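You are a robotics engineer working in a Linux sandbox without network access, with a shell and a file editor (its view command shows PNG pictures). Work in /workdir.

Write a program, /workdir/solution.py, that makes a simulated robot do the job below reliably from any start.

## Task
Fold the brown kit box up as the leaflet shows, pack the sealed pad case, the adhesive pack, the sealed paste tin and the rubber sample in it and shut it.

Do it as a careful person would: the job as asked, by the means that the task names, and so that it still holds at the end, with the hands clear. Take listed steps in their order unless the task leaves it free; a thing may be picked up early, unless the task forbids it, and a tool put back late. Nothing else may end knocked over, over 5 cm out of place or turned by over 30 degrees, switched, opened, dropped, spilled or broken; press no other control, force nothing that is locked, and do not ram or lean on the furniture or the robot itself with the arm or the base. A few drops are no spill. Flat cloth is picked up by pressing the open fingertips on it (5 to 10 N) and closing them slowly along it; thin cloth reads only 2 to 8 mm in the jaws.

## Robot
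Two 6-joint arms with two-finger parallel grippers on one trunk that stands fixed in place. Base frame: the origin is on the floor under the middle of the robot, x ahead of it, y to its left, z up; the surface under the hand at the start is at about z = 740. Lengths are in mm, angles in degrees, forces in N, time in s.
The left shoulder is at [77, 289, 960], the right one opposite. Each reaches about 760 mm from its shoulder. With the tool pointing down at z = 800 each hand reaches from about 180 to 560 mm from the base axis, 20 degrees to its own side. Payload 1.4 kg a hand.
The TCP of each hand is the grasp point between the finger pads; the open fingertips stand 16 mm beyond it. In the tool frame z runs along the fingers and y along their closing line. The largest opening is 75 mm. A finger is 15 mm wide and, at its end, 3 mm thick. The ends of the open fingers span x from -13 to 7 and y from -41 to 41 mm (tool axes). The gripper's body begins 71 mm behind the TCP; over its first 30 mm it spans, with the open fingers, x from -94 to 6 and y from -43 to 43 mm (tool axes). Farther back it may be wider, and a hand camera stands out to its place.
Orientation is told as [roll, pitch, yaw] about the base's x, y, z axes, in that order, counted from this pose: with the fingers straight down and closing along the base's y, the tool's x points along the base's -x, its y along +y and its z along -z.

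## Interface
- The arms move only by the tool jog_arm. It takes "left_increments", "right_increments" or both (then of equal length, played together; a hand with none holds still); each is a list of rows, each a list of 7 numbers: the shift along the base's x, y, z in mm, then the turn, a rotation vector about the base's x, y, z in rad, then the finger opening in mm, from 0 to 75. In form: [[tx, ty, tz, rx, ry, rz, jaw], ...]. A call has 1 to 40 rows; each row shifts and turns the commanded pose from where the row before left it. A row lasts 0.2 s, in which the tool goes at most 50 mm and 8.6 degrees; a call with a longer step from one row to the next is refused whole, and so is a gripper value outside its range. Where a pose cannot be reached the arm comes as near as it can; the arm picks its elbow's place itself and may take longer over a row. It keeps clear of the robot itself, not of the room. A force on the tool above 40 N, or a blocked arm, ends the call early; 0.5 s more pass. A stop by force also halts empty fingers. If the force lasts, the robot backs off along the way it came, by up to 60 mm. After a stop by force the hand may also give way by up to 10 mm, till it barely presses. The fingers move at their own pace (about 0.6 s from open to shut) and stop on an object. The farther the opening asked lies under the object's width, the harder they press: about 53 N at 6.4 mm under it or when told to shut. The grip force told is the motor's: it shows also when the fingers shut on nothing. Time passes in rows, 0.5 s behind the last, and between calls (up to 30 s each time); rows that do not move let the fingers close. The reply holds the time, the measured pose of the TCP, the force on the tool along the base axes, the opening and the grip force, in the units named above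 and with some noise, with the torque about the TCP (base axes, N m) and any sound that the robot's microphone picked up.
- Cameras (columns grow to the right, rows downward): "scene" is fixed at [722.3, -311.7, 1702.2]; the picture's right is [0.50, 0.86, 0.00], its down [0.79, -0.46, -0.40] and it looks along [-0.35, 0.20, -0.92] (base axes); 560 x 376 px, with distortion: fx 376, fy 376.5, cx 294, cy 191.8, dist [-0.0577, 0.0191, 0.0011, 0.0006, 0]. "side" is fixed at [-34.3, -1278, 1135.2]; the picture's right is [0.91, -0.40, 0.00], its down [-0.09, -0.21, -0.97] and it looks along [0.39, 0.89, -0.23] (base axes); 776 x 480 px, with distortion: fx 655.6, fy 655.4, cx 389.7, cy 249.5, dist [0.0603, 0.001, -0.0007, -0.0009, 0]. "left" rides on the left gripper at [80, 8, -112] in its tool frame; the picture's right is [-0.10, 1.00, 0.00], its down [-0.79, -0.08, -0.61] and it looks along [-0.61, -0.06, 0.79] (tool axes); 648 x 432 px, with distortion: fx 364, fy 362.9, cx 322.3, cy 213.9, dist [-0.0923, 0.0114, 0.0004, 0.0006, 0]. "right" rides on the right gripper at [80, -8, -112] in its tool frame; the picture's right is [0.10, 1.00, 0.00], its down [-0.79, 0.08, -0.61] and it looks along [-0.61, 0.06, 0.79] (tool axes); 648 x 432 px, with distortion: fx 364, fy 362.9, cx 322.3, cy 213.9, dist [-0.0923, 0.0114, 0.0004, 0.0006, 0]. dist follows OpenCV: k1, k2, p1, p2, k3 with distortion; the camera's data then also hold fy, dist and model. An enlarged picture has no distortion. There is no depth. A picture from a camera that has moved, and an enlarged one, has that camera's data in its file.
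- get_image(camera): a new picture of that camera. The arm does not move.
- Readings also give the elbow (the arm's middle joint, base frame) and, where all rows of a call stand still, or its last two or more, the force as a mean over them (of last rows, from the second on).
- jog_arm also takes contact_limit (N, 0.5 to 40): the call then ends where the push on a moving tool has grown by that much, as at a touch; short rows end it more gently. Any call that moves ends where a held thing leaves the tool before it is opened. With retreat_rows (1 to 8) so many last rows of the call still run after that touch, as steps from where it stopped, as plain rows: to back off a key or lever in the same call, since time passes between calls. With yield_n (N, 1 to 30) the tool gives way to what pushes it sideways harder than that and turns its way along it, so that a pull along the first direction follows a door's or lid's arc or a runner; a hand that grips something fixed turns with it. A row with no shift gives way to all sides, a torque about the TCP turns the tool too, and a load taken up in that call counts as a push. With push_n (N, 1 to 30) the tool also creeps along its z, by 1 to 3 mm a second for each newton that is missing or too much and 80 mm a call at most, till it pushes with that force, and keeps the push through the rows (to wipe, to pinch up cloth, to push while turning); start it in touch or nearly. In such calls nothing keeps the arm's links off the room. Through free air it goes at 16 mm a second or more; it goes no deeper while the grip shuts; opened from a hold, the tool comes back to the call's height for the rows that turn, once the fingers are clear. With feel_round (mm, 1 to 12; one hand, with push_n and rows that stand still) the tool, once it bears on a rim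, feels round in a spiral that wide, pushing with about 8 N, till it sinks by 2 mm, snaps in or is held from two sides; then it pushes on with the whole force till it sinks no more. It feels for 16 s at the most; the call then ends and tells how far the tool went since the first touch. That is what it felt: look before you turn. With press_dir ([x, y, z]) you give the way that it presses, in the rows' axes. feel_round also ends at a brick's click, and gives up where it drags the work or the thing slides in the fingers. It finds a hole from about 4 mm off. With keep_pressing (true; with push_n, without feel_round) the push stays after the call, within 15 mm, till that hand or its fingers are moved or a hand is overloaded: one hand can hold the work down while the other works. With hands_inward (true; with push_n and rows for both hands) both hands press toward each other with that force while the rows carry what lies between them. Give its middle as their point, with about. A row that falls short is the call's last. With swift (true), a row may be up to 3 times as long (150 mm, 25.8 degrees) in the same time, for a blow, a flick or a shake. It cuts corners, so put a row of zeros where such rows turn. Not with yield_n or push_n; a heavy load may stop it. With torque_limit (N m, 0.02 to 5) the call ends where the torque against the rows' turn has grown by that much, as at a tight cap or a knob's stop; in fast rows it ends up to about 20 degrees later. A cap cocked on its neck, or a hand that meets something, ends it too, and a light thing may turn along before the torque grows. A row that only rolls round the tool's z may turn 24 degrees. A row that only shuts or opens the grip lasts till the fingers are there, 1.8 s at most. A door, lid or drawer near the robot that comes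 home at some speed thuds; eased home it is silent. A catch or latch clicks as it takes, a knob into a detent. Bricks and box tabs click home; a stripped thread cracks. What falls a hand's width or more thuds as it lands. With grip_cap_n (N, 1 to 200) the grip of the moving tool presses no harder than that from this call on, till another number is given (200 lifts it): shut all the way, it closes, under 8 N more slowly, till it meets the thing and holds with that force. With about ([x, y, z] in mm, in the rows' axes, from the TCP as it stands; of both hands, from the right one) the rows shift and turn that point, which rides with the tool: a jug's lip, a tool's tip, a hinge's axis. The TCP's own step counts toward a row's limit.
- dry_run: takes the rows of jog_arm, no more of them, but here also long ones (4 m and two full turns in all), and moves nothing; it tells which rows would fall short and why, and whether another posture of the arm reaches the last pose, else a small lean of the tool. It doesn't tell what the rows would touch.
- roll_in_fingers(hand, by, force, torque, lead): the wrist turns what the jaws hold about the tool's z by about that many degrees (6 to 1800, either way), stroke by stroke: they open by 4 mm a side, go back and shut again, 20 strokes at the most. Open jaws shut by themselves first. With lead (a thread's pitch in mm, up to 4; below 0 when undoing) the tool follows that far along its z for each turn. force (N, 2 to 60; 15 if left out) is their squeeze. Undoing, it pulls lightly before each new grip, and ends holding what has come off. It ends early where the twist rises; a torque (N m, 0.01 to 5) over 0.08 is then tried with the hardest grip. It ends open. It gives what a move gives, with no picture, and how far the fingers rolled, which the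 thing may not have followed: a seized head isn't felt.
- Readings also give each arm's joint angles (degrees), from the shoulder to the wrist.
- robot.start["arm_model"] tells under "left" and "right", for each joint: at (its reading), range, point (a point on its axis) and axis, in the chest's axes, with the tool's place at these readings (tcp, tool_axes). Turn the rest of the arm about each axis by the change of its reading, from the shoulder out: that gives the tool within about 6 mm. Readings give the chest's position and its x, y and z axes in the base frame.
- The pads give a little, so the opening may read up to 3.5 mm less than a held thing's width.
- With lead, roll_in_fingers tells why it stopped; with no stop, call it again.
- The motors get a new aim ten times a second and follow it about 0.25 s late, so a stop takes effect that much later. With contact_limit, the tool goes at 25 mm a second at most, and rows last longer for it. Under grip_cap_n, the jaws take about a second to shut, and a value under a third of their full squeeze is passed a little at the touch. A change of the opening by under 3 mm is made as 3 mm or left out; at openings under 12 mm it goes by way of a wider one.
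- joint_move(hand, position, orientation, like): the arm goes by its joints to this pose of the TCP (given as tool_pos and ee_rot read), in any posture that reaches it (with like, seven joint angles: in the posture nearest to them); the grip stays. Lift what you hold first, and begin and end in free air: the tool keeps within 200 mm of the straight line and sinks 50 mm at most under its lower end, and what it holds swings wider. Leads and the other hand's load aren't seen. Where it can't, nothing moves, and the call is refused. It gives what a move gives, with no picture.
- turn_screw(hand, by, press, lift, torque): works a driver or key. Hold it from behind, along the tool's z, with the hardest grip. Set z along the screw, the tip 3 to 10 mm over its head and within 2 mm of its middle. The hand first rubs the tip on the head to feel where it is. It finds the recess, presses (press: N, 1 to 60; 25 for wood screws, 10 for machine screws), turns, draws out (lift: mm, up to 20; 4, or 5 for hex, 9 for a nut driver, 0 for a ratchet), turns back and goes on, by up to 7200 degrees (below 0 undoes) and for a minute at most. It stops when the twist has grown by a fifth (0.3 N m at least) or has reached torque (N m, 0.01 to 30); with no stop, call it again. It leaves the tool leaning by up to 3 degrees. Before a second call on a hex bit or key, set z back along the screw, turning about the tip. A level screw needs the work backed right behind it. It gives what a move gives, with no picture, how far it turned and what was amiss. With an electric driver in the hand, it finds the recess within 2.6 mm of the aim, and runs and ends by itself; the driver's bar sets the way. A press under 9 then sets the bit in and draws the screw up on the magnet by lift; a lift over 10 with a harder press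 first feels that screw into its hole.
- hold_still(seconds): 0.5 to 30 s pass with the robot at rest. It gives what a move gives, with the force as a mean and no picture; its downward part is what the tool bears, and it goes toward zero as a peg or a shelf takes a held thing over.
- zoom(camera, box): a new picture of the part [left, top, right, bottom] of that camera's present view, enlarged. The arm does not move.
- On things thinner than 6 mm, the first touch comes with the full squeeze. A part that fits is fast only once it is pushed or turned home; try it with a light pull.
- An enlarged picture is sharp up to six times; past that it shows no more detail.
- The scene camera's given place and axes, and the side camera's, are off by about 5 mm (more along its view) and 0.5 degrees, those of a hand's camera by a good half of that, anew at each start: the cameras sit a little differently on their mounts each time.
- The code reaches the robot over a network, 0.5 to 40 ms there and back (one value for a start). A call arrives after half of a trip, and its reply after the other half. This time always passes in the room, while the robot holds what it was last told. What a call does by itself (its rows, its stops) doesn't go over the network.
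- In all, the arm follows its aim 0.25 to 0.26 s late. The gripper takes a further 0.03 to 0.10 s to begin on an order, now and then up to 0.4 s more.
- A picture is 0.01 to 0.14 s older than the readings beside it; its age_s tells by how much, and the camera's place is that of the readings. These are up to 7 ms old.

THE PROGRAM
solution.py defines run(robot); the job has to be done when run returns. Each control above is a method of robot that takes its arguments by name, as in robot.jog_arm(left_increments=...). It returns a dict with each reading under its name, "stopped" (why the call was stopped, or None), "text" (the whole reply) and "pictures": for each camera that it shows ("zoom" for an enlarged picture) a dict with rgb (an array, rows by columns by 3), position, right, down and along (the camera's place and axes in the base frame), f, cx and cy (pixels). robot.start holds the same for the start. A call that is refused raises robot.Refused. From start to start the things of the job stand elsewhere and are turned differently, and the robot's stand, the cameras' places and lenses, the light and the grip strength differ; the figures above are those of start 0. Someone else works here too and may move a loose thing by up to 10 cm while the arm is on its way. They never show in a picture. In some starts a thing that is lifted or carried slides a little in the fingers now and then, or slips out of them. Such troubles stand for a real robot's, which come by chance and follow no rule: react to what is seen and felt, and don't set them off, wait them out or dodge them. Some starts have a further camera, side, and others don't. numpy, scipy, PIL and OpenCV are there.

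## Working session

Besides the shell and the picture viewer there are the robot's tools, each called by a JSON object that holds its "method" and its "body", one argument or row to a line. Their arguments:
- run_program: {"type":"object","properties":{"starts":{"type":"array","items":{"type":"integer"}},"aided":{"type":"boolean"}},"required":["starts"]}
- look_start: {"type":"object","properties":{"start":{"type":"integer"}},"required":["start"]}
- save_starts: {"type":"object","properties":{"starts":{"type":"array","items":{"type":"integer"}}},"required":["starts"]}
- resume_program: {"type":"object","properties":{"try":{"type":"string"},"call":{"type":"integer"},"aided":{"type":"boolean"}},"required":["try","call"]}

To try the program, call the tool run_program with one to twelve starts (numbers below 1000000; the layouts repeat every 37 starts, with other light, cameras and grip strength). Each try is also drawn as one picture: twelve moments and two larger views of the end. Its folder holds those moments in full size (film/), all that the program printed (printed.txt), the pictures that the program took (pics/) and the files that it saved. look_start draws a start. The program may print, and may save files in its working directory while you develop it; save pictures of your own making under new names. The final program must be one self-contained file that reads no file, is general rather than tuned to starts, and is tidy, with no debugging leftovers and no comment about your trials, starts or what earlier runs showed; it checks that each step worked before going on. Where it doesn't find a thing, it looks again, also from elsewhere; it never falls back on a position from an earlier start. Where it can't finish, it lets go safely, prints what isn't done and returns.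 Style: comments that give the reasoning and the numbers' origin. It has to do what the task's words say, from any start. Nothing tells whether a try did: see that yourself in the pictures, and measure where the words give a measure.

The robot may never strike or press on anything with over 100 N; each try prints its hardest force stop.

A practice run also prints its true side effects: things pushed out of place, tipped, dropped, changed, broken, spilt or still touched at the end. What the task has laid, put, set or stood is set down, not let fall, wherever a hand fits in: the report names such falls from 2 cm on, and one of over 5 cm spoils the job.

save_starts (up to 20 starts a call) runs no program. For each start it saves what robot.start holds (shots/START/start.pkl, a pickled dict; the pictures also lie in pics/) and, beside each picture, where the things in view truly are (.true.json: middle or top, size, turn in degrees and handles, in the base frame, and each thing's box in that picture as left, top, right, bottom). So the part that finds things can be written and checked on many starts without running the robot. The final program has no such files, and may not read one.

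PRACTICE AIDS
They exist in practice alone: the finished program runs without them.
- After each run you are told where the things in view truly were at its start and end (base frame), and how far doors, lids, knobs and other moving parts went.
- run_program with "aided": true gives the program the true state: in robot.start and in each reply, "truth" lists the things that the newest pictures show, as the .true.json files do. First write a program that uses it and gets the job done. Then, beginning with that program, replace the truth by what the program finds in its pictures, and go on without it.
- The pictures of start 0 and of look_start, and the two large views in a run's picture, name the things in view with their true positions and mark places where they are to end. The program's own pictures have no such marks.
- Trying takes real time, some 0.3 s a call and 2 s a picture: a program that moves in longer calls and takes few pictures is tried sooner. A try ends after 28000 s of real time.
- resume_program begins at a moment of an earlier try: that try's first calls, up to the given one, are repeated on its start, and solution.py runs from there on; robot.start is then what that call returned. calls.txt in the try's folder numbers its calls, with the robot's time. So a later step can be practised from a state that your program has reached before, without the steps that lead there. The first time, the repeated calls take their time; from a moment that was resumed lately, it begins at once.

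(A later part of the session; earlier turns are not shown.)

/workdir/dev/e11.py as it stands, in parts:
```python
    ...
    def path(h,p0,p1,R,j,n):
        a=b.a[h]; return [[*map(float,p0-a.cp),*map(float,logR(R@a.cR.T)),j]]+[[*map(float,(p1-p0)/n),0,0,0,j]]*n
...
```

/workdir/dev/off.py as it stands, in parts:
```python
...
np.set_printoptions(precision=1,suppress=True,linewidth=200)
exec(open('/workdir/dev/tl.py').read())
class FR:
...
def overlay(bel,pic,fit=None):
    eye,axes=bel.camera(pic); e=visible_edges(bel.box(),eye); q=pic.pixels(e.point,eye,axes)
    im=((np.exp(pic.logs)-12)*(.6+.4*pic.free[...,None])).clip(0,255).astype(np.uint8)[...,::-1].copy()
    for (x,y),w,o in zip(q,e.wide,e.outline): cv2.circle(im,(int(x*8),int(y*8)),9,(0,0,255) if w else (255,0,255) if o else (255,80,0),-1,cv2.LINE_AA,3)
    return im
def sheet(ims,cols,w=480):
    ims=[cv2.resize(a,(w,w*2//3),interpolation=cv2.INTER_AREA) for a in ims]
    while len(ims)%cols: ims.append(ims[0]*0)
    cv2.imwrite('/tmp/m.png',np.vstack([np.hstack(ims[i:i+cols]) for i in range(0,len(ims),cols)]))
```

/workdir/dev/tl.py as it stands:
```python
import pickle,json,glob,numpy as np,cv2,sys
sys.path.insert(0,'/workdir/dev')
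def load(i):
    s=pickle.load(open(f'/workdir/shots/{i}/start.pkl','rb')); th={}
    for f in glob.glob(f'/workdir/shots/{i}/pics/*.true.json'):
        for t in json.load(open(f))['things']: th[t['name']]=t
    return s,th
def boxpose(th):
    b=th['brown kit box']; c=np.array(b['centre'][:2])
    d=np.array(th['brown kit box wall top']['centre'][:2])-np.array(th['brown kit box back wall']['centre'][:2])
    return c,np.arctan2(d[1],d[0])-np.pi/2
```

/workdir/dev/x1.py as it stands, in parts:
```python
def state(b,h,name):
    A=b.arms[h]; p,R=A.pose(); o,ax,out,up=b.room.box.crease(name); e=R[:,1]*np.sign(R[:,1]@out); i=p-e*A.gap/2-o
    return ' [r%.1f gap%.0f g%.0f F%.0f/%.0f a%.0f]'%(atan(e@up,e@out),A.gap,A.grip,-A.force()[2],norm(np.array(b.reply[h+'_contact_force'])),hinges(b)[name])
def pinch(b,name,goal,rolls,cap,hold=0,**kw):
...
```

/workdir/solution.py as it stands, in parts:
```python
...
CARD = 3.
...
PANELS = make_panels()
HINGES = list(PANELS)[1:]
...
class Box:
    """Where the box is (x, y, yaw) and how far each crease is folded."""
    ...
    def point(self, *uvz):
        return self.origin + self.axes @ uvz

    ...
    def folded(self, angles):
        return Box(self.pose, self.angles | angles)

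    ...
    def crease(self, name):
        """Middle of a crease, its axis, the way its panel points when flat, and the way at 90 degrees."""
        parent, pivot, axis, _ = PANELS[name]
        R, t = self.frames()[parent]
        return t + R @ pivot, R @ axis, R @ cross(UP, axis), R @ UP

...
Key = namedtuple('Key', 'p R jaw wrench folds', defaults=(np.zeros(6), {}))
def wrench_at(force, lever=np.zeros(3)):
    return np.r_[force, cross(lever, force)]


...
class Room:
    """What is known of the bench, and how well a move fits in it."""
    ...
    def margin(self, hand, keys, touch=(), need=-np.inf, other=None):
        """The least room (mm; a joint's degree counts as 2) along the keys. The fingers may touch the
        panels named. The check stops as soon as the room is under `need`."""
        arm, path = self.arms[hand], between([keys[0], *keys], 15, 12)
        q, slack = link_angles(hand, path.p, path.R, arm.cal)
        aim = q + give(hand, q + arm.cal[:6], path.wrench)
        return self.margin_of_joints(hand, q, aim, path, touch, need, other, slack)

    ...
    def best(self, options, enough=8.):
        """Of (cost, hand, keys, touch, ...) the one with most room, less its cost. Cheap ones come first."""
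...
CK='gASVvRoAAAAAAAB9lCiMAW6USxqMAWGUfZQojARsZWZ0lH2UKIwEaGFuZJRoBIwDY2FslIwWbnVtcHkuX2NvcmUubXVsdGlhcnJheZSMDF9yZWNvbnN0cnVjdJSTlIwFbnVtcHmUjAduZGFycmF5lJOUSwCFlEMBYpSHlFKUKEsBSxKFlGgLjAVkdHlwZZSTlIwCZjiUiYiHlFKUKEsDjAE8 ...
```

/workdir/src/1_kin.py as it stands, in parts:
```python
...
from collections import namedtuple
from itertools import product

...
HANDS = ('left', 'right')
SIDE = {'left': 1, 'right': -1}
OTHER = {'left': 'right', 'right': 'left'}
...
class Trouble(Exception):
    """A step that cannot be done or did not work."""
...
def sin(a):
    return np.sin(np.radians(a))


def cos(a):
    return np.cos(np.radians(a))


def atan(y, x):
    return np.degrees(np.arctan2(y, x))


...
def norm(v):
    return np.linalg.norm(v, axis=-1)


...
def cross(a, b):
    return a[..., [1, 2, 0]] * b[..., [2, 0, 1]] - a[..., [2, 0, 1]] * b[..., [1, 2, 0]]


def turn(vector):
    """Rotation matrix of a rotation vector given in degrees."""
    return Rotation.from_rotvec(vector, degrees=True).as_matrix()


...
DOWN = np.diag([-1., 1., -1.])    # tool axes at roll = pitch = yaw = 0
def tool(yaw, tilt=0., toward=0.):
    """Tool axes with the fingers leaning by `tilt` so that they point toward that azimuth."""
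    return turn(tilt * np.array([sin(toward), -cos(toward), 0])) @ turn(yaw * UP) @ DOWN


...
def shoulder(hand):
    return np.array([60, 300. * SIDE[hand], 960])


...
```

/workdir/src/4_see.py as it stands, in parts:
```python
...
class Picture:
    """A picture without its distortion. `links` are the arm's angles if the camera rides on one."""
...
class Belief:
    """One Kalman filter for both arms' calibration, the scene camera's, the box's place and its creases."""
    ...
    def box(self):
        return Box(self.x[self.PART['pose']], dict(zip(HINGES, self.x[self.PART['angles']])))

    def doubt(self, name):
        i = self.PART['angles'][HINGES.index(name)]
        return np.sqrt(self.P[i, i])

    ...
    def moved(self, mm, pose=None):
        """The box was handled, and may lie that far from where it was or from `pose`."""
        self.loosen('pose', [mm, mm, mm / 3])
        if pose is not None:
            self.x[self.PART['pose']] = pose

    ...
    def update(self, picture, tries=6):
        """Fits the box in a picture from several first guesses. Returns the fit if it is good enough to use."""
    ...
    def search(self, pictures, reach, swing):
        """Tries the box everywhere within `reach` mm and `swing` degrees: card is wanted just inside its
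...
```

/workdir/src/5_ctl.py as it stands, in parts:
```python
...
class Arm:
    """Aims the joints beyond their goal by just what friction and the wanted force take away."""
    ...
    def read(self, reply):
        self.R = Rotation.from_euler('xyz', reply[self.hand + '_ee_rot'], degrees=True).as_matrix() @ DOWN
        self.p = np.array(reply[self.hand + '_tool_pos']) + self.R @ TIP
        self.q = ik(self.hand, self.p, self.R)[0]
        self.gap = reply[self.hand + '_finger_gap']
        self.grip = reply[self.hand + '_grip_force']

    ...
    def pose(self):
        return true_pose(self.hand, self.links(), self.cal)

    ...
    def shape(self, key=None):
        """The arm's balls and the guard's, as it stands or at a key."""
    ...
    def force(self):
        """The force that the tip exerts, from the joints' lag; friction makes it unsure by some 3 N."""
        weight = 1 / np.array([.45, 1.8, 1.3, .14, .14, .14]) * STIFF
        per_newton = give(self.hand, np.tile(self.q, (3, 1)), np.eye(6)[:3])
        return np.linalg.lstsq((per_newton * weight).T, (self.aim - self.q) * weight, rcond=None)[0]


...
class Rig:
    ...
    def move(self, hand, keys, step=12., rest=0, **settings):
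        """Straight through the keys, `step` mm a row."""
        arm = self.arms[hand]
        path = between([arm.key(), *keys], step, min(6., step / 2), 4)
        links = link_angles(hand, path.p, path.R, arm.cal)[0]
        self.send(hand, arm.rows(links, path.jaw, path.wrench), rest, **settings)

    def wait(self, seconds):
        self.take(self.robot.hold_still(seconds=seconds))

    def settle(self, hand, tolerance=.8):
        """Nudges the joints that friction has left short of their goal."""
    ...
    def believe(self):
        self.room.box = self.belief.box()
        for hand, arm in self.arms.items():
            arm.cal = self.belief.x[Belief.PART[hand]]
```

View /tmp/m.png

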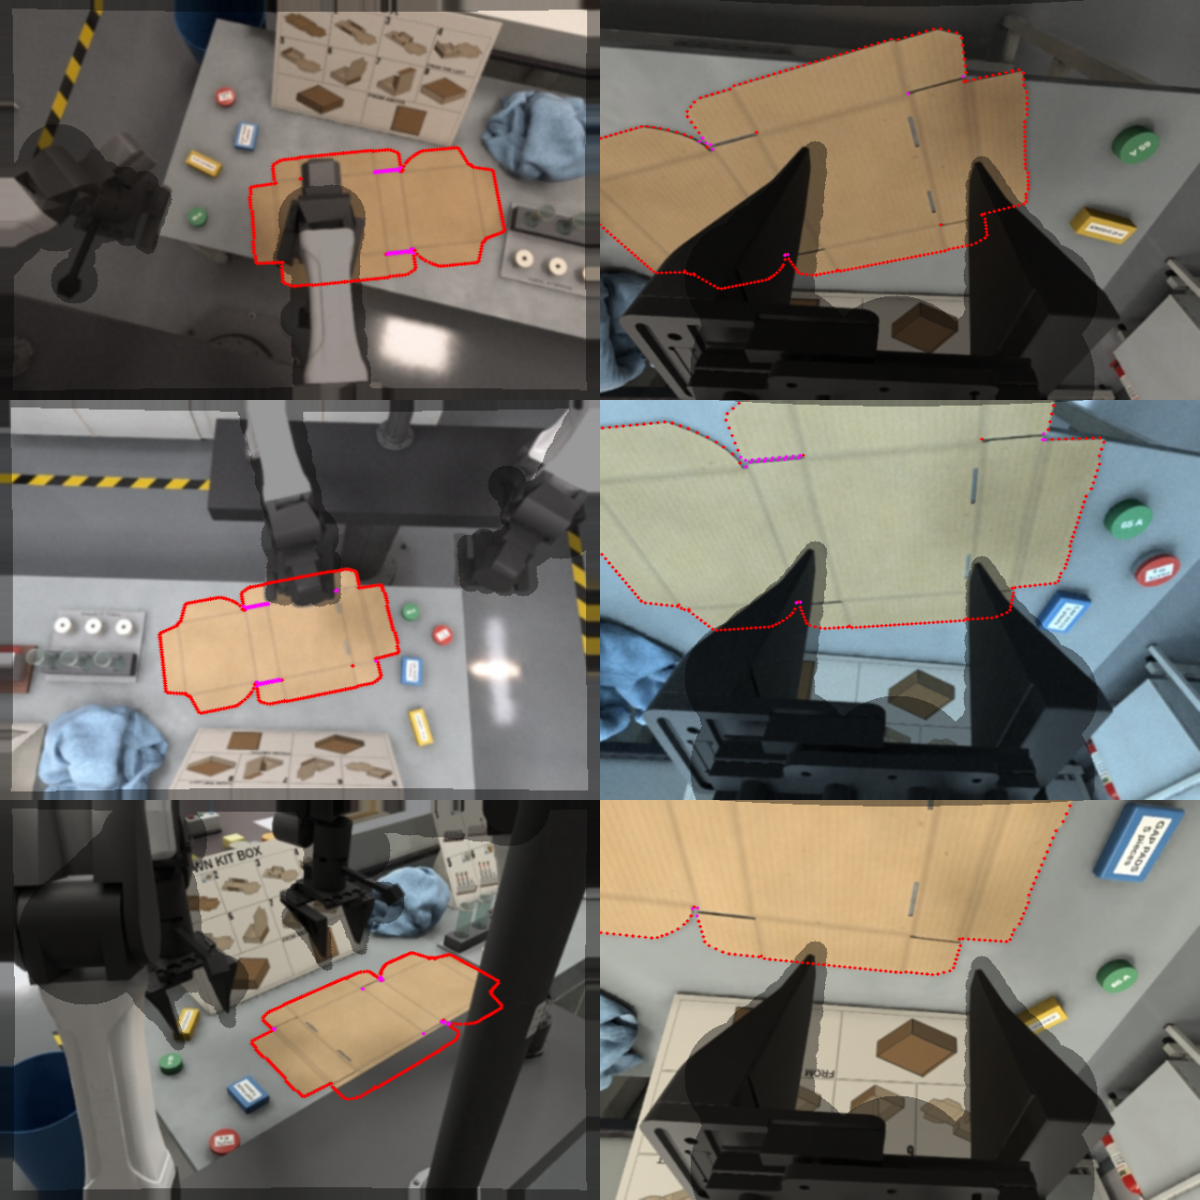

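```bash
cd /workdir; cat >> src/5_ctl.py <<'EOF'

    def look(self, camera):
        """Brings the belief up to date with a new picture. Returns the fit, or None if the box is not seen."""
        picture = self.picture(camera)
        fit = self.belief.update(picture)
        if fit is None:    # someone may have moved the box
            belief, pictures = deepcopy(self.belief), [self.picture('scene'), picture]
            belief.search(pictures, 140, 42)
            fit = [belief.update(one) for one in pictures][-1]
            if fit is not None:
                self.belief = belief
        self.believe()
        return fit
EOF
sed -i 's/^from itertools import product/from copy import deepcopy\nfrom itertools import product/' src/1_kin.py
cat > src/6_job.py <<'EOF'


# ---------------------------------------------------------------- finding the blank

PARK = {hand: Key(np.array([270, 350. * SIDE[hand], 930]), tool(0), 75) for hand in HANDS}


def view_key(room, hand, point, spin=0, tilt=0, side=0):
    """A pose over `point`, turned against the arm's plane as asked. If there is no room for that, the
    hand comes toward its shoulder and looks out from there."""
    toward = (shoulder(hand) - point) * [1, 1, 0]
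    azimuth = atan(-toward[1], -toward[0])
    for share in np.arange(0, 1, .05):
        key = Key(point + toward * share / 2, tool(0, 40 * share, azimuth) @ DOWN @ tool(azimuth + spin, tilt, azimuth + side), 75)
        if room.margin(hand, [key]) > 10:
            return key
    return None


def survey(rig):
    """Finds the blank, and calibrates each arm on it: six views that turn every wrist joint both ways."""
    pictures = [rig.picture(camera, rig.robot.start['pictures'][camera]) for camera in ('scene', 'right')]
    rig.belief.search(pictures, 230, 56)
    for picture in pictures:
        rig.belief.update(picture)
    rig.believe()
    for hand in ('right', 'left'):
        rig.room.home = rig.room.box
        rig.travel(OTHER[hand], PARK[OTHER[hand]])
        seen = 0
        for spin, tilt, side, v, z in ((0, 0, 0, 0, 150), (70, 20, 60, 20, 130), (30, 30, 0, -20, 120),
                                       (-30, 25, -70, 0, 130), (-75, 15, -40, 20, 110), (0, 20, 80, 30, 100)):
            key = view_key(rig.room, hand, rig.room.box.point(-50, v + 20 * SIDE[hand], z), spin, tilt, side)
            if key is not None:
                rig.travel(hand, key, 2)
                seen += rig.look(hand) is not None
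        if seen < 4:
            raise Trouble(f'the {hand} camera did not find the blank')
    rig.room.home = rig.room.box
    rig.travel('left', PARK['left'])


# ---------------------------------------------------------------- folding with one hand

DEPTH = {'near': 52.8, 'far': 52.8, 'near wing': 44.8, 'far wing': 44.8, 'flap': 45., 'inner': 50.4}
SPAN = {'near': (-60, 60), 'far': (-60, 60), 'flap': (-55, 55), 'inner': (-15, 15),
        'near wing': (-30, 30), 'far wing': (-30, 30)}
SQUEEZE, PRESS = 12, 20.    # the pinning fingertip starts to slide when the squeeze is 0.7 of its push


def spring_back(angle):
    """Where a crease comes to rest after a fold to this angle (measured on the side walls)."""
    return .56 * max(angle - 11, 0)


Pinch = namedtuple('Pinch', 'hover grip fold leave angle')


def pinch_keys(box, name, goal, along, flip, lean, roll_max):
    """One fingertip pins the card inside the crease, the other takes the panel by its edge, and the
    hand rolls about the first. The edge sticks to the pad until the panel stands 50 degrees off the
    closing line; from there on, closing the fingers folds it further."""
    origin, axis, out, up = box.crease(name)
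    depth, start = DEPTH[name], max(box.angles[name], 0)
    inset = min(52, 70 - depth * cos(start) - CARD / 2 * sin(start))
    anchor = origin + along * axis - inset * out + CARD / 2 * up
    corner = -7 if lean > 2 else 6 if lean < -2 else 0

    def key(roll, gap, press, height=0., jaw=None, angle=start, share=0.):
        closing = cos(roll) * out + sin(roll) * up
        y, z = flip * closing, sin(roll) * out - cos(roll) * up
        R = turn(lean * y) @ np.stack([cross(y, z), y, z], 1)
        lever = corner * R[:, 0] - gap / 2 * closing
        return Key(anchor - lever + height * up, R, gap if jaw is None else jaw,
                   wrench_at(-press * up, lever + share * gap * closing), {name: angle})

    def gap_at(roll, angle):
        if angle - roll <= 90:
            return inset * cos(roll) + depth * cos(angle - roll) + CARD / 2 * (sin(angle - roll) - sin(roll))
        return (inset * sin(angle) + CARD / 2 * (1 - cos(angle))) / sin(angle - roll)    # tip on the panel's face

    def jaw_at(roll, angle):
        """While the edge sticks the capped squeeze follows it; once it can slide, the fingers have to be led."""
        return 0 if angle - roll < 35 else gap_at(roll, angle) - 2

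    # A flat panel is caught only if the outer fingertip rests on the bench, 3 mm under the inner one.
    roll0, share = (-2.4, .1) if start < 8 else (-1., 0.)
    hover = [key(roll0, 75, 0, depth * sin(start) + 22), key(roll0, 75, 0, 4)]
    grip = [key(roll0, 75, 1, -2, share=5 * share), key(roll0, 75, PRESS, share=share),
            key(roll0, gap_at(roll0, start), PRESS, jaw=jaw_at(roll0, start), share=share)]
    rolls = np.linspace(roll0, roll_max, int(roll_max / 6) + 2)
    off = np.degrees(np.arcsin(np.minimum(sin(start - roll0) + inset / depth * (sin(rolls) - sin(roll0)), 1)))
    steps = []
    if off[-1] > 50:
        first = np.argmax(off > 50)
        off[first:] = np.linspace(min(off[first], 90), 90, len(off) - first) if first < len(off) - 1 else off[-1]
        # Past the upright the panel must stay clear of the inner finger.
        last = roll_max + 90 + np.degrees(np.arcsin(min((inset * cos(roll_max) - 8) / depth, 1)))
        steps = [(roll_max, angle) for angle in np.linspace(roll_max + off[-1], last, 7)[1:]]
    fold = []
    for roll, angle in [*zip(rolls[1:], (rolls + off)[1:]), *steps]:
        angle = min(angle, goal)
        fold.append(key(roll, gap_at(roll, angle), PRESS, jaw=jaw_at(roll, angle), angle=angle))
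        if angle >= goal:
            break
    rest = max(start, spring_back(angle))
    wide = min(75, gap_at(roll, min(rest, roll + 90)) + 10)
    leave = [key(roll, wide, 8, angle=rest), key(0, 75, 3, angle=rest), key(0, 75, 0, 3, angle=rest),
             key(0, 75, 0, depth * sin(rest) + 22, angle=rest)]
    return Pinch(hover, grip, fold, leave, angle)


def plan_pinch(room, name, goal, rolls):
    touch = (name, PANELS[name].parent, 'floor', 'front', name + ' front ear', name + ' back ear')

    def option(*grip):
        along, _, lean, roll = grip
        return ((rolls[0] - roll) / 2 + abs(lean) / 8 + abs(along) / 50,
                lambda: ('right', sum(pinch_keys(room.box, name, goal, *grip)[:4], []), touch, grip))

    chosen, _ = room.best([option(*grip) for grip in product((0, *SPAN[name]), (1, -1), (0, 15, -15, 28, -28, 38), rolls)])
    return chosen and chosen[-1]


def pinch(rig, name, goal, grip, hold=0):
    """One pinch, from its hover pose. The capped squeeze follows a shrinking gap only slowly: 1.2 degrees a row."""
    keys = pinch_keys(rig.room.box, name, goal, *grip)
    rig.move('right', keys.hover, rest=1)
    rig.settle('right')
    rig.move('right', keys.grip[:2], 4)
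    rig.move('right', keys.grip[2:], 4, rest=6, grip_cap_n=SQUEEZE)
    rig.move('right', keys.fold, 2.4, grip_cap_n=SQUEEZE)
    if hold and keys.angle >= goal:
        rig.wait(hold)
    rig.move('right', keys.leave, rest=1, grip_cap_n=200)
    rig.belief.moved(4)
    rig.belief.folded(name, max(rig.room.box.angles[name], spring_back(keys.angle) - 3), 4 + keys.angle / 15)
    rig.look('right')
EOF
cat > dev/dbg2.py <<'EOF'

import pickle,base64,time,zlib
np.set_printoptions(precision=1,suppress=True,linewidth=200)
TN={'right side':'near','left side':'far','right front ear':'near front ear','right back ear':'near back ear','left front ear':'far front ear','left back ear':'far back ear',
 'front wall':'front','wall top':'top','inner wall':'inner','back wall':'back','lid':'lid','lid flap':'flap','right lid wing':'near wing','left lid wing':'far wing'}
DBG=dict(trace=None,looks=False)
class Counted:
    def __init__(s,r,n0): s._r=r; s.n=n0; s.start=r.start; s.Refused=r.Refused; s.T={}; s.note(r.start)
    def note(s,rep):
        s.now={t['name']:t for t in rep.get('truth',[])}; s.T.update(s.now); s.t=rep.get('time_s',getattr(s,'t',0))
        for k,v in rep.items():
            if 'sound' in k or 'hear' in k or 'micro' in k: print('   SOUND',k,v,s.t)
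    def __getattr__(s,k):
        f=getattr(s._r,k)
        def g(**kw):
            s.n+=1; rep=f(**kw); s.note(rep); return rep
        return g
def hinges(b,now=False): return {TN[n[14:]]:t['now'] for n,t in (b.robot.now if now else b.robot.T).items() if 'now' in t and n[14:] in TN}
def short(n): return ''.join(w[0] for w in n.split()) if ' ' in n else n
def ang(b,*names):
    d=hinges(b); return ' '.join('%s=%.0f'%(short(n),d[n]) for n in (names or [n for n in HINGES if abs(d.get(n,0))>1.5]) if n in d)
def errs(b):
    d=hinges(b,True); a=b.room.box.angles
    return ' '.join('%s:%.0f/%.0f~%.0f'%(short(n),a[n],d[n],b.belief.doubt(n)) for n in d if abs(a[n]-d[n])>2.5)
def ck(b,name):
    pickle.dump(dict(n=b.robot.n,a={h:b.arms[h].__dict__ for h in HANDS},T=b.robot.T,x=b.belief.x,P=b.belief.P,home=b.room.home.pose,extra=getattr(b,'extra',{}),things={k:t.__dict__ for k,t in b.room.things.items()}),open('ck_%s.pkl'%name,'wb')); print('CK',name,b.robot.n)
def restore(b,st):
    b.arms={}; b.clicks=0; b.extra=st['extra']
    for h in HANDS: b.arms[h]=Arm.__new__(Arm); b.arms[h].__dict__.update(st['a'][h])
    b.room=Room(b.arms); b.belief=Belief(); b.belief.x,b.belief.P=st['x'],st['P']; b.room.home=Box(st['home']); b.believe()
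    for k,d in st.get('things',{}).items(): b.room.things[k]=Thing.__new__(Thing); b.room.things[k].__dict__.update(d)
def rig(robot):
    st=pickle.loads(zlib.decompress(base64.b64decode(CK))) if CK else None
    r=Counted(robot,st['n'] if st else 0)
    if st is None:
        b=Rig(r); survey(b); ck(b,'cal'); return b
    b=Rig.__new__(Rig); b.robot=r; b.reply=robot.start; r.T={**st['T'],**r.T}; restore(b,st)
    return b
_send,_update,_look=Rig.send,Belief.update,Rig.look
def _s(b,h,*a,**k):
    try: _send(b,h,*a,**k)
    finally:
        if DBG['trace']: print('  ',DBG['trace'](b))
LOG=[]
def _u(bel,pic,*a,**k):
    x,P=bel.x.copy(),bel.P.copy(); f=_update(bel,pic,*a,**k); LOG.append((pic.camera,pic.links,np.packbits(pic.free>0),x,P.astype(np.float32),bel.x.copy(),DBG.get('n'))); return f
_picture=Rig.picture
def _p(b,*a,**k): p=_picture(b,*a,**k); DBG['n']=(p.position,hinges(b,True)); return p
def _l(b,cam,*a,**k):
    f=_look(b,cam,*a,**k); e=errs(b)
    if DBG['looks'] or f is None or e: print('   look',b.robot.n,cam,'%.2f'%f.share if f else 'FAILED',e)
    if len(LOG)%4==0: dump()
    return f
def dump(): open('looks.pkl','wb').write(zlib.compress(pickle.dumps(LOG)))
Rig.send,Belief.update,Rig.look,Rig.picture=_s,_u,_l,_p
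CAMS={}
def zoom_at(b,cam,P,half):
    if cam not in CAMS: CAMS[cam]=b.robot.get_image(camera=cam)['pictures'][cam]
    pic=CAMS[cam]; C=(P-pic['position'])@np.stack([pic['right'],pic['down'],pic['along']],1); u,v=pic['f']*C[:2]/C[2]+[pic['cx'],pic['cy']]; w=half*pic['f']/C[2]; a=pic['rgb'].shape[0]/pic['rgb'].shape[1]
    return b.robot.zoom(camera=cam,box=[float(u-w),float(v-w*a),float(u+w),float(v+w*a)])['pictures']['zoom']
def state(b,h,name):
    A=b.arms[h]; p,R=A.pose(); o,ax,out,up=b.room.box.crease(name); e=R[:,1]*np.sign(R[:,1]@out); i=p-e*A.gap/2-o
    return 'r%.0f i%.0f,%.0f gap%.1f g%.0f F%.0f a%.0f'%(atan(e@up,e@out),-i@out,i@up+1.5,A.gap,A.grip,-A.force()[2],hinges(b).get(name,np.nan))
EOF
cat > b2.sh <<'EOF'
# b2.sh exp [run ckname]
cd /workdir; cat src/[0-9]*.py dev/dbg2.py dev/$1.py > solution.py
if [ -n "$2" ]; then python3 -c "
import zlib,base64,glob;print('CK=%r'%base64.b64encode(zlib.compress(open(sorted(glob.glob('runs/$2*'))[0]+'/ck_$3.pkl','rb').read())).decode())" >> solution.py; else echo "CK=None" >> solution.py; fi
python3 -c "import ast;ast.parse(open('solution.py').read())"
EOF
cat > dev/dry.py <<'EOF'
# runs solution.py against a purely kinematic stand-in, to catch errors before a real try:  dry.py [layout]
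import runpy,numpy as np,sys
G=runpy.run_path('/workdir/solution.py')['run'].__globals__
exec(open('/workdir/dev/tl.py').read())
class Fake:
    Refused=Exception
    def __init__(s): s.start={}; s.b=None; s.t=0
    def rep(s):
        d={'stopped':None,'time_s':s.t}
        for h,a in s.b.arms.items():
            p,R=G['fk'](h,a.goal)[:2]; d[h+'_tool_pos']=p-R@G['TIP']; d[h+'_ee_rot']=G['Rotation'].from_matrix(R@G['DOWN'].T).as_euler('xyz',degrees=True); d[h+'_finger_gap']=a.jaw; d[h+'_grip_force']=0
            d[h+'_contact_force']=[0,0,0]
        return d
    def jog_arm(s,**k): s.t+=.5+.2*max(len(v) for n,v in k.items() if 'incr' in n); return s.rep()
    def hold_still(s,seconds): s.t+=seconds; return s.rep()
    def get_image(s,**k): return {}
def look(b,cam):
    b.belief.P*=0; b.believe(); return G['Fit'](0,0,0,1.,np.full(15,20),np.full(15,20))
rt=G['Rig'].travel
def travel(s,h,key,*a,**k):
    try: rt(s,h,key,*a,**k)
    except Exception: print({k:round(v) for k,v in s.room.why.items() if v<10}); raise
rig0=G['rig']
def rig(r):
    if G['CK']: b=rig0(r)
    else:
        s,th=load(LAYOUT); c,y=boxpose(th); r.start=s; b=G['Rig'](G['Counted'](r,0)); b.belief.moved(0,[*c,G['wrap'](np.degrees(y))]); b.believe(); b.room.home=b.room.box; f.b=b
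        for h in G['HANDS']: b.travel(h,G['PARK'][h])
    f.b=b; return b
G.update(rig=rig,hinges=lambda b,now=False:dict(b.room.box.angles),ck=lambda b,n:None,zoom_at=lambda *a:None,dump=lambda:None); G['Rig'].look=look; G['Rig'].travel=travel
for LAYOUT in map(int,sys.argv[1:] or [16]):
    f=Fake(); G['run'](f)
EOF
cat > dev/x7.py <<'EOF'
def run(robot):
    b=rig(robot)
    for name,goal in (('far',140),('near',140)):
        for i in range(6):
            g=plan_pinch(b.room,name,goal,(35,30,24))
            if g is None: print('no plan'); break
            b.travel('right',pinch_keys(b.room.box,name,goal,*g).hover[0],1); b.look('right'); p0=b.room.box.pose
            k=pinch_keys(b.room.box,name,goal,*g); S=[]
            send=Rig.send
            def tr(b,*a,**kw):
                send(b,*a,**kw)
                if kw.get('grip_cap_n')==SQUEEZE: S.append(state(b,'right',name))
            Rig.send=tr
            try: pinch(b,name,goal,g,10)
            except Stopped as e: print(e); dump(); return
            Rig.send=send
            print(name,g,' | '.join(S),'/%.0f'%k.angle,'set',ang(b),b.room.box.pose-p0,'t%.0f'%b.robot.t)
            if b.room.box.angles[name]>72: break
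        ck(b,name)
    dump()
EOF
sh b2.sh x7; python3 dev/dry.py 16
```

```text
far (0, -1, 15, 35) r-2 i-19,4 gap0.0 g0 F16 a0 | r35 i-9,24 gap0.0 g0 F15 a0 /49 set far=18 [0. 0. 0.] t27
far (0, -1, 15, 35) r-1 i-16,5 gap0.0 g0 F17 a18 | r35 i-5,23 gap0.0 g0 F15 a18 /68 set far=29 [0. 0. 0.] t48
far (0, -1, 15, 35) r-1 i-12,5 gap0.0 g0 F17 a29 | r35 i22,6 gap51.6 g0 F15 a29 /84 set far=38 [0. 0. 0.] t70
far (-60, -1, 15, 35) r-1 i26,6 gap67.5 g0 F17 a38 | r35 i26,6 gap19.1 g0 F16 a38 /140 set far=69 [0. 0. 0.] t104
far (-60, -1, 15, 35) r-1 i48,6 gap67.2 g0 F17 a69 | r35 i49,6 gap33.9 g0 F16 a69 /140 set far=69 [0. 0. 0.] t137
far (-60, -1, 15, 35) r-1 i48,6 gap67.2 g0 F17 a69 | r35 i49,6 gap33.9 g0 F16 a69 /140 set far=69 [0. 0. 0.] t170
near (0, 1, 15, 35) r-3 i-18,4 gap0.0 g0 F22 a0 | r35 i-9,24 gap0.0 g0 F21 a0 /49 set near=18 far=69 [0. 0. 0.] t193
near (0, 1, 15, 35) r-1 i-16,5 gap0.0 g0 F21 a18 | r35 i-4,22 gap0.0 g0 F21 a18 /68 set near=29 far=69 [0. 0. 0.] t210
near (0, 1, 15, 35) r-1 i-12,5 gap0.0 g0 F21 a29 | r35 i23,6 gap51.6 g0 F21 a29 /84 set near=38 far=69 [0. 0. 0.] t232
near (0, 1, 0, 35) r-1 i27,4 gap67.5 g0 F25 a38 | r35 i26,4 gap19.1 g0 F19 a38 /140 set near=69 far=69 [0. 0. 0.] t265
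near (0, 1, 0, 35) r-1 i49,4 gap67.2 g0 F23 a69 | r35 i49,4 gap33.9 g0 F19 a69 /140 set near=69 far=69 [0. 0. 0.] t298
near (0, 1, 0, 35) r-1 i49,4 gap67.2 g0 F23 a69 | r35 i49,4 gap33.9 g0 F19 a69 /140 set near=69 far=69 [0. 0. 0.] t327
```

{"method": "run_program", "body": {
  "starts": [16],
  "aided": true
}}

```text
start 16: the program ran to its end; ended at 277 s after 141 calls; force stops 0; side effects: none; picture: runs/039_start16/film.png
truly, at the start (base frame, mm): brown kit box middle [397.0, -194.0, 741.0], turned 180.0 degrees; sealed pad case middle [445.0, 61.0, 749.0], turned 17.0 degrees; brown kit box inside top [397.0, -196.0, 743.0], turned 180.0 degrees; adhesive pack middle [576.0, 88.0, 750.0], turned 80.0 degrees; sealed paste tin middle [350.0, 85.0, 749.0], turned 73.0 degrees; rubber sample middle [282.0, 67.0, 749.0], turned 94.0 degrees; brown kit box right side middle [279.0, -194.0, 741.0], turned to 0.0 degrees (shut 90.0, open 0.0); brown kit box back wall middle [396.0, -308.0, 741.0], turned to -0.0 degrees (shut 90.0, open 0.0); brown kit box right back ear middle [278.0, -306.0, 741.0], turned to 0.0 degrees (shut 90.0, open 0.0); brown kit box front wall middle [397.0, -81.0, 741.0], turned to -0.0 degrees (shut 90.0, open 0.0); brown kit box right front ear middle [279.0, -81.0, 741.0], turned to -0.0 degrees (shut 90.0, open 0.0); brown kit box wall top middle [397.0, -51.0, 741.0], turned to -0.0 degrees (shut 90.0, open 0.0); brown kit box left side middle [515.0, -195.0, 741.0], turned to 0.0 degrees (shut 90.0, open 0.0); brown kit box inner wall middle [397.0, -22.0, 741.0], turned to -0.0 degrees (shut 90.0, open 0.0); brown kit box left back ear middle [514.0, -307.0, 741.0], turned to 0.0 degrees (shut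 90.0, open 0.0); brown kit box left front ear middle [515.0, -82.0, 741.0], turned to -0.0 degrees (shut 90.0, open 0.0)
truly, at the end (base frame, mm): brown kit box middle [376.0, -187.0, 741.0], turned -177.0 degrees; sealed pad case middle [445.0, 61.0, 749.0], turned 17.0 degrees; brown kit box inside top [376.0, -189.0, 743.0], turned -177.0 degrees; adhesive pack middle [576.0, 88.0, 750.0], turned 80.0 degrees; sealed paste tin middle [350.0, 85.0, 749.0], turned 73.0 degrees; rubber sample middle [282.0, 67.0, 749.0], turned 94.0 degrees; brown kit box right front ear middle [251.0, -82.0, 742.0], turned to 0.5 degrees (shut 90.0, open 0.0); brown kit box right side middle [258.0, -194.0, 742.0], turned to 0.3 degrees (shut 90.0, open 0.0); brown kit box front wall middle [369.0, -74.0, 742.0], turned to 0.0 degrees (shut 90.0, open 0.0); brown kit box wall top middle [367.0, -44.0, 742.0], turned to -0.0 degrees (shut 90.0, open 0.0); brown kit box inner wall middle [366.0, -15.0, 742.0], turned to -0.0 degrees (shut 90.0, open 0.0); brown kit box right back ear middle [265.0, -307.0, 742.0], turned to 0.3 degrees (shut 90.0, open 0.0); brown kit box back wall middle [383.0, -300.0, 741.0], turned to -0.0 degrees (shut 90.0, open 0.0); brown kit box left front ear middle [485.0, -68.0, 751.0], turned to -0.1 degrees (shut 90.0, open 0.0); brown kit box left side middle [492.0, -180.0, 751.0], turned to 21.0 degrees (shut 90.0, open 0.0); brown kit box left back ear middle [499.0, -293.0, 751.0], turned to 0.0 degrees (shut 90.0, open 0.0)
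truly, parts that move: brown kit box right side turns from 90 (shut) to 0 (open) degrees: 0 at the start, -0.3 to 1.3 on the way, 0.3 at the end; brown kit box back wall turns from 90 (shut) to 0 (open) degrees: -0 at the start, -0.1 to 0.2 on the way, -0 at the end; brown kit box right back ear turns from 90 (shut) to 0 (open) degrees: 0 at the start, 0 to 0.3 on the way, 0.3 at the end; brown kit box front wall turns from 90 (shut) to 0 (open) degrees: -0 at the start, -0 to 0.3 on the way, 0 at the end; brown kit box right front ear turns from 90 (shut) to 0 (open) degrees: -0 at the start, -0 to 0.5 on the way, 0.5 at the end; brown kit box wall top turns from 90 (shut) to 0 (open) degrees: -0 at the start, -0 to -0 on the way, -0 at the end; brown kit box left side turns from 90 (shut) to 0 (open) degrees: 0 at the start, 0 to 49.4 on the way, 21 at the end; brown kit box inner wall turns from 90 (shut) to 0 (open) degrees: -0 at the start, -0 to -0 on the way, -0 at the end
CK cal 27
   look 39 right 0.96 far:17/2~7
far (0, -1, 15, 35) r-1 i13,1 gap66.6 g8 F16 a1 | r31 i7,3 gap0.0 g0 F10 a2 /49 set far=2 [ 3.3  1.2 -0.1] t73
   look 41 right 0.94 far:17/2~6
   look 51 right 0.94 far:22/4~6
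far (0, -1, 15, 35) r0 i15,1 gap66.9 g9 F14 a3 | r31 i8,3 gap0.0 g43 F10 a4 /66 set far=4 [ 2.   1.5 -0.1] t96
   look 53 right 0.94 far:22/4~6
   look 63 right 0.96 far:25/6~6
far (0, -1, 15, 35) r-1 i21,1 gap71.7 g10 F16 a5 | r35 i19,2 gap57.0 g0 F11 a6 /73 set far=6 [3.2 2.2 0. ] t119
   look 65 right 0.94 far:24/6~5
   look 75 right 0.94 far:27/9~5
far (0, -1, 15, 35) r-0 i18,1 gap68.5 g8 F15 a7 | r35 i17,2 gap53.4 g0 F10 a9 /77 set far=9 [-0.7  0.7  0.3] t142
   look 77 right 0.94 far:27/9~5
   look 85 right 0.95 far:29/10~5
far (0, -1, 15, 35) r1 i13,1 gap62.1 g8 F14 a10 | r36 i16,2 gap53.4 g0 F10 a10 /81 set far=10 [-1.9  0.1  0.5] t163
   look 87 right 0.94 far:28/10~5
   look 93 right 0.94 far:30/21~2
far (0, -1, 15, 35) r-1 i21,0 gap68.2 g10 F15 a10 | r36 i17,2 gap51.8 g4 F10 a49 /83 set far=21 [-8.9  2.2  0.7] t183
CK far 93
   look 95 right 0.93 far:28/21~2
   look 105 right 0.91 near:18/0~7 far:28/21~2
near (0, 1, 28, 35) r-2 i15,3 gap69.8 g9 F20 a0 | r32 i7,2 gap0.0 g24 F16 a0 /49 set far=21 [-5.3  1.   0.6] t207
   look 107 right 0.96 near:17/0~7 far:28/21~2
   look 117 right 0.89 near:25/0~7 far:28/21~2
near (0, 1, 28, 35) r-0 i13,3 gap49.3 g3 F19 a-0 | r33 i6,3 gap0.0 g0 F16 a0 /67 set far=21 [-3.8 -2.3  0.6] t230
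   look 119 right 0.88 near:24/0~6 far:28/21~2
   look 129 right 0.85 near:27/1~6 far:28/21~2
near (60, 1, 28, 35) r0 i17,3 gap70.7 g8 F21 a1 | r36 i16,3 gap55.7 g0 F20 a1 /76 set far=21 [-2.9  0.3  0.4] t253
   look 131 right 0.92 near:26/1~6 far:28/21~2
   look 141 right 0.81 near:28/0~5 far:28/21~2
near (60, 1, 28, 35) r-0 i16,3 gap52.5 g4 F18 a-0 | r37 i13,2 gap53.1 g0 F19 a0 /79 set far=21 [-2.4 -1.   0.4] t277
no plan
CK near 141
```

```bash
cd /workdir; cat >> dev/off.py <<'EOF'
import zlib,os
def looks(run):
    d=sorted(glob.glob(f'/workdir/runs/{run}*'))[0]; L=pickle.loads(zlib.decompress(open(d+'/looks.pkl','rb').read())); J=[]
    for f in sorted(glob.glob(d+'/pics/*.json'),key=lambda f:int(os.path.basename(f).split('_')[0])):
        if 'true' in f or 'zoom' in f: continue
        j=json.load(open(f)); J.append((f,j))
    out=[]; k=0
    for cam,links,free,x,P,x1,(pos,truth) in L:
        m=[i for i in range(len(J)) if J[i][0].endswith(cam+'.json') and norm(np.array(J[i][1]['position'])-pos)<.08]
        if not m or cam=='scene': out.append(None); continue
        i=next((i for i in m if i>k),m[-1]); k=i; f,j=J[i]
        def make(f=f,j=j,cam=cam,links=links,free=free,x=x,P=P):
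            j=dict(j,rgb=cv2.imread(f[:-4]+'png')[...,::-1]); p=Picture(cam,j); p.links=links; p.free=np.unpackbits(free)[:p.free.size].reshape(p.free.shape).astype(np.float32)
            b=Belief(); b.x,b.P=x.copy(),P.astype(float); return p,b
        out.append((os.path.basename(f)[:-5],make,truth,x1))
    return [o for o in out if o]
EOF
cat > /tmp/a.py <<'EOF'
exec(open('/workdir/dev/off.py').read())
L=looks('039'); print([l[0] for l in L]); ims=[]
for k in (12,13,23,24,25,26):
    n,make,truth,x1=L[k]; p,b=make(); b.x=x1; ims.append(overlay(b,p))
sheet(ims,2,640)
EOF
python3 /tmp/a.py
```

```text
['000_right', '004_right', '006_right', '009_right', '011_right', '014_right', '016_right', '020_left', '023_left', '025_left', '028_left', '030_left', '033_left', '037_right', '049_right', '052_right', '064_right', '067_right', '079_right', '081_right', '094_right', '096_right', '106_right', '108_right', '116_right', '118_right', '130_right', '132_right', '144_right', '146_right', '158_right', '160_right', '171_right']
```

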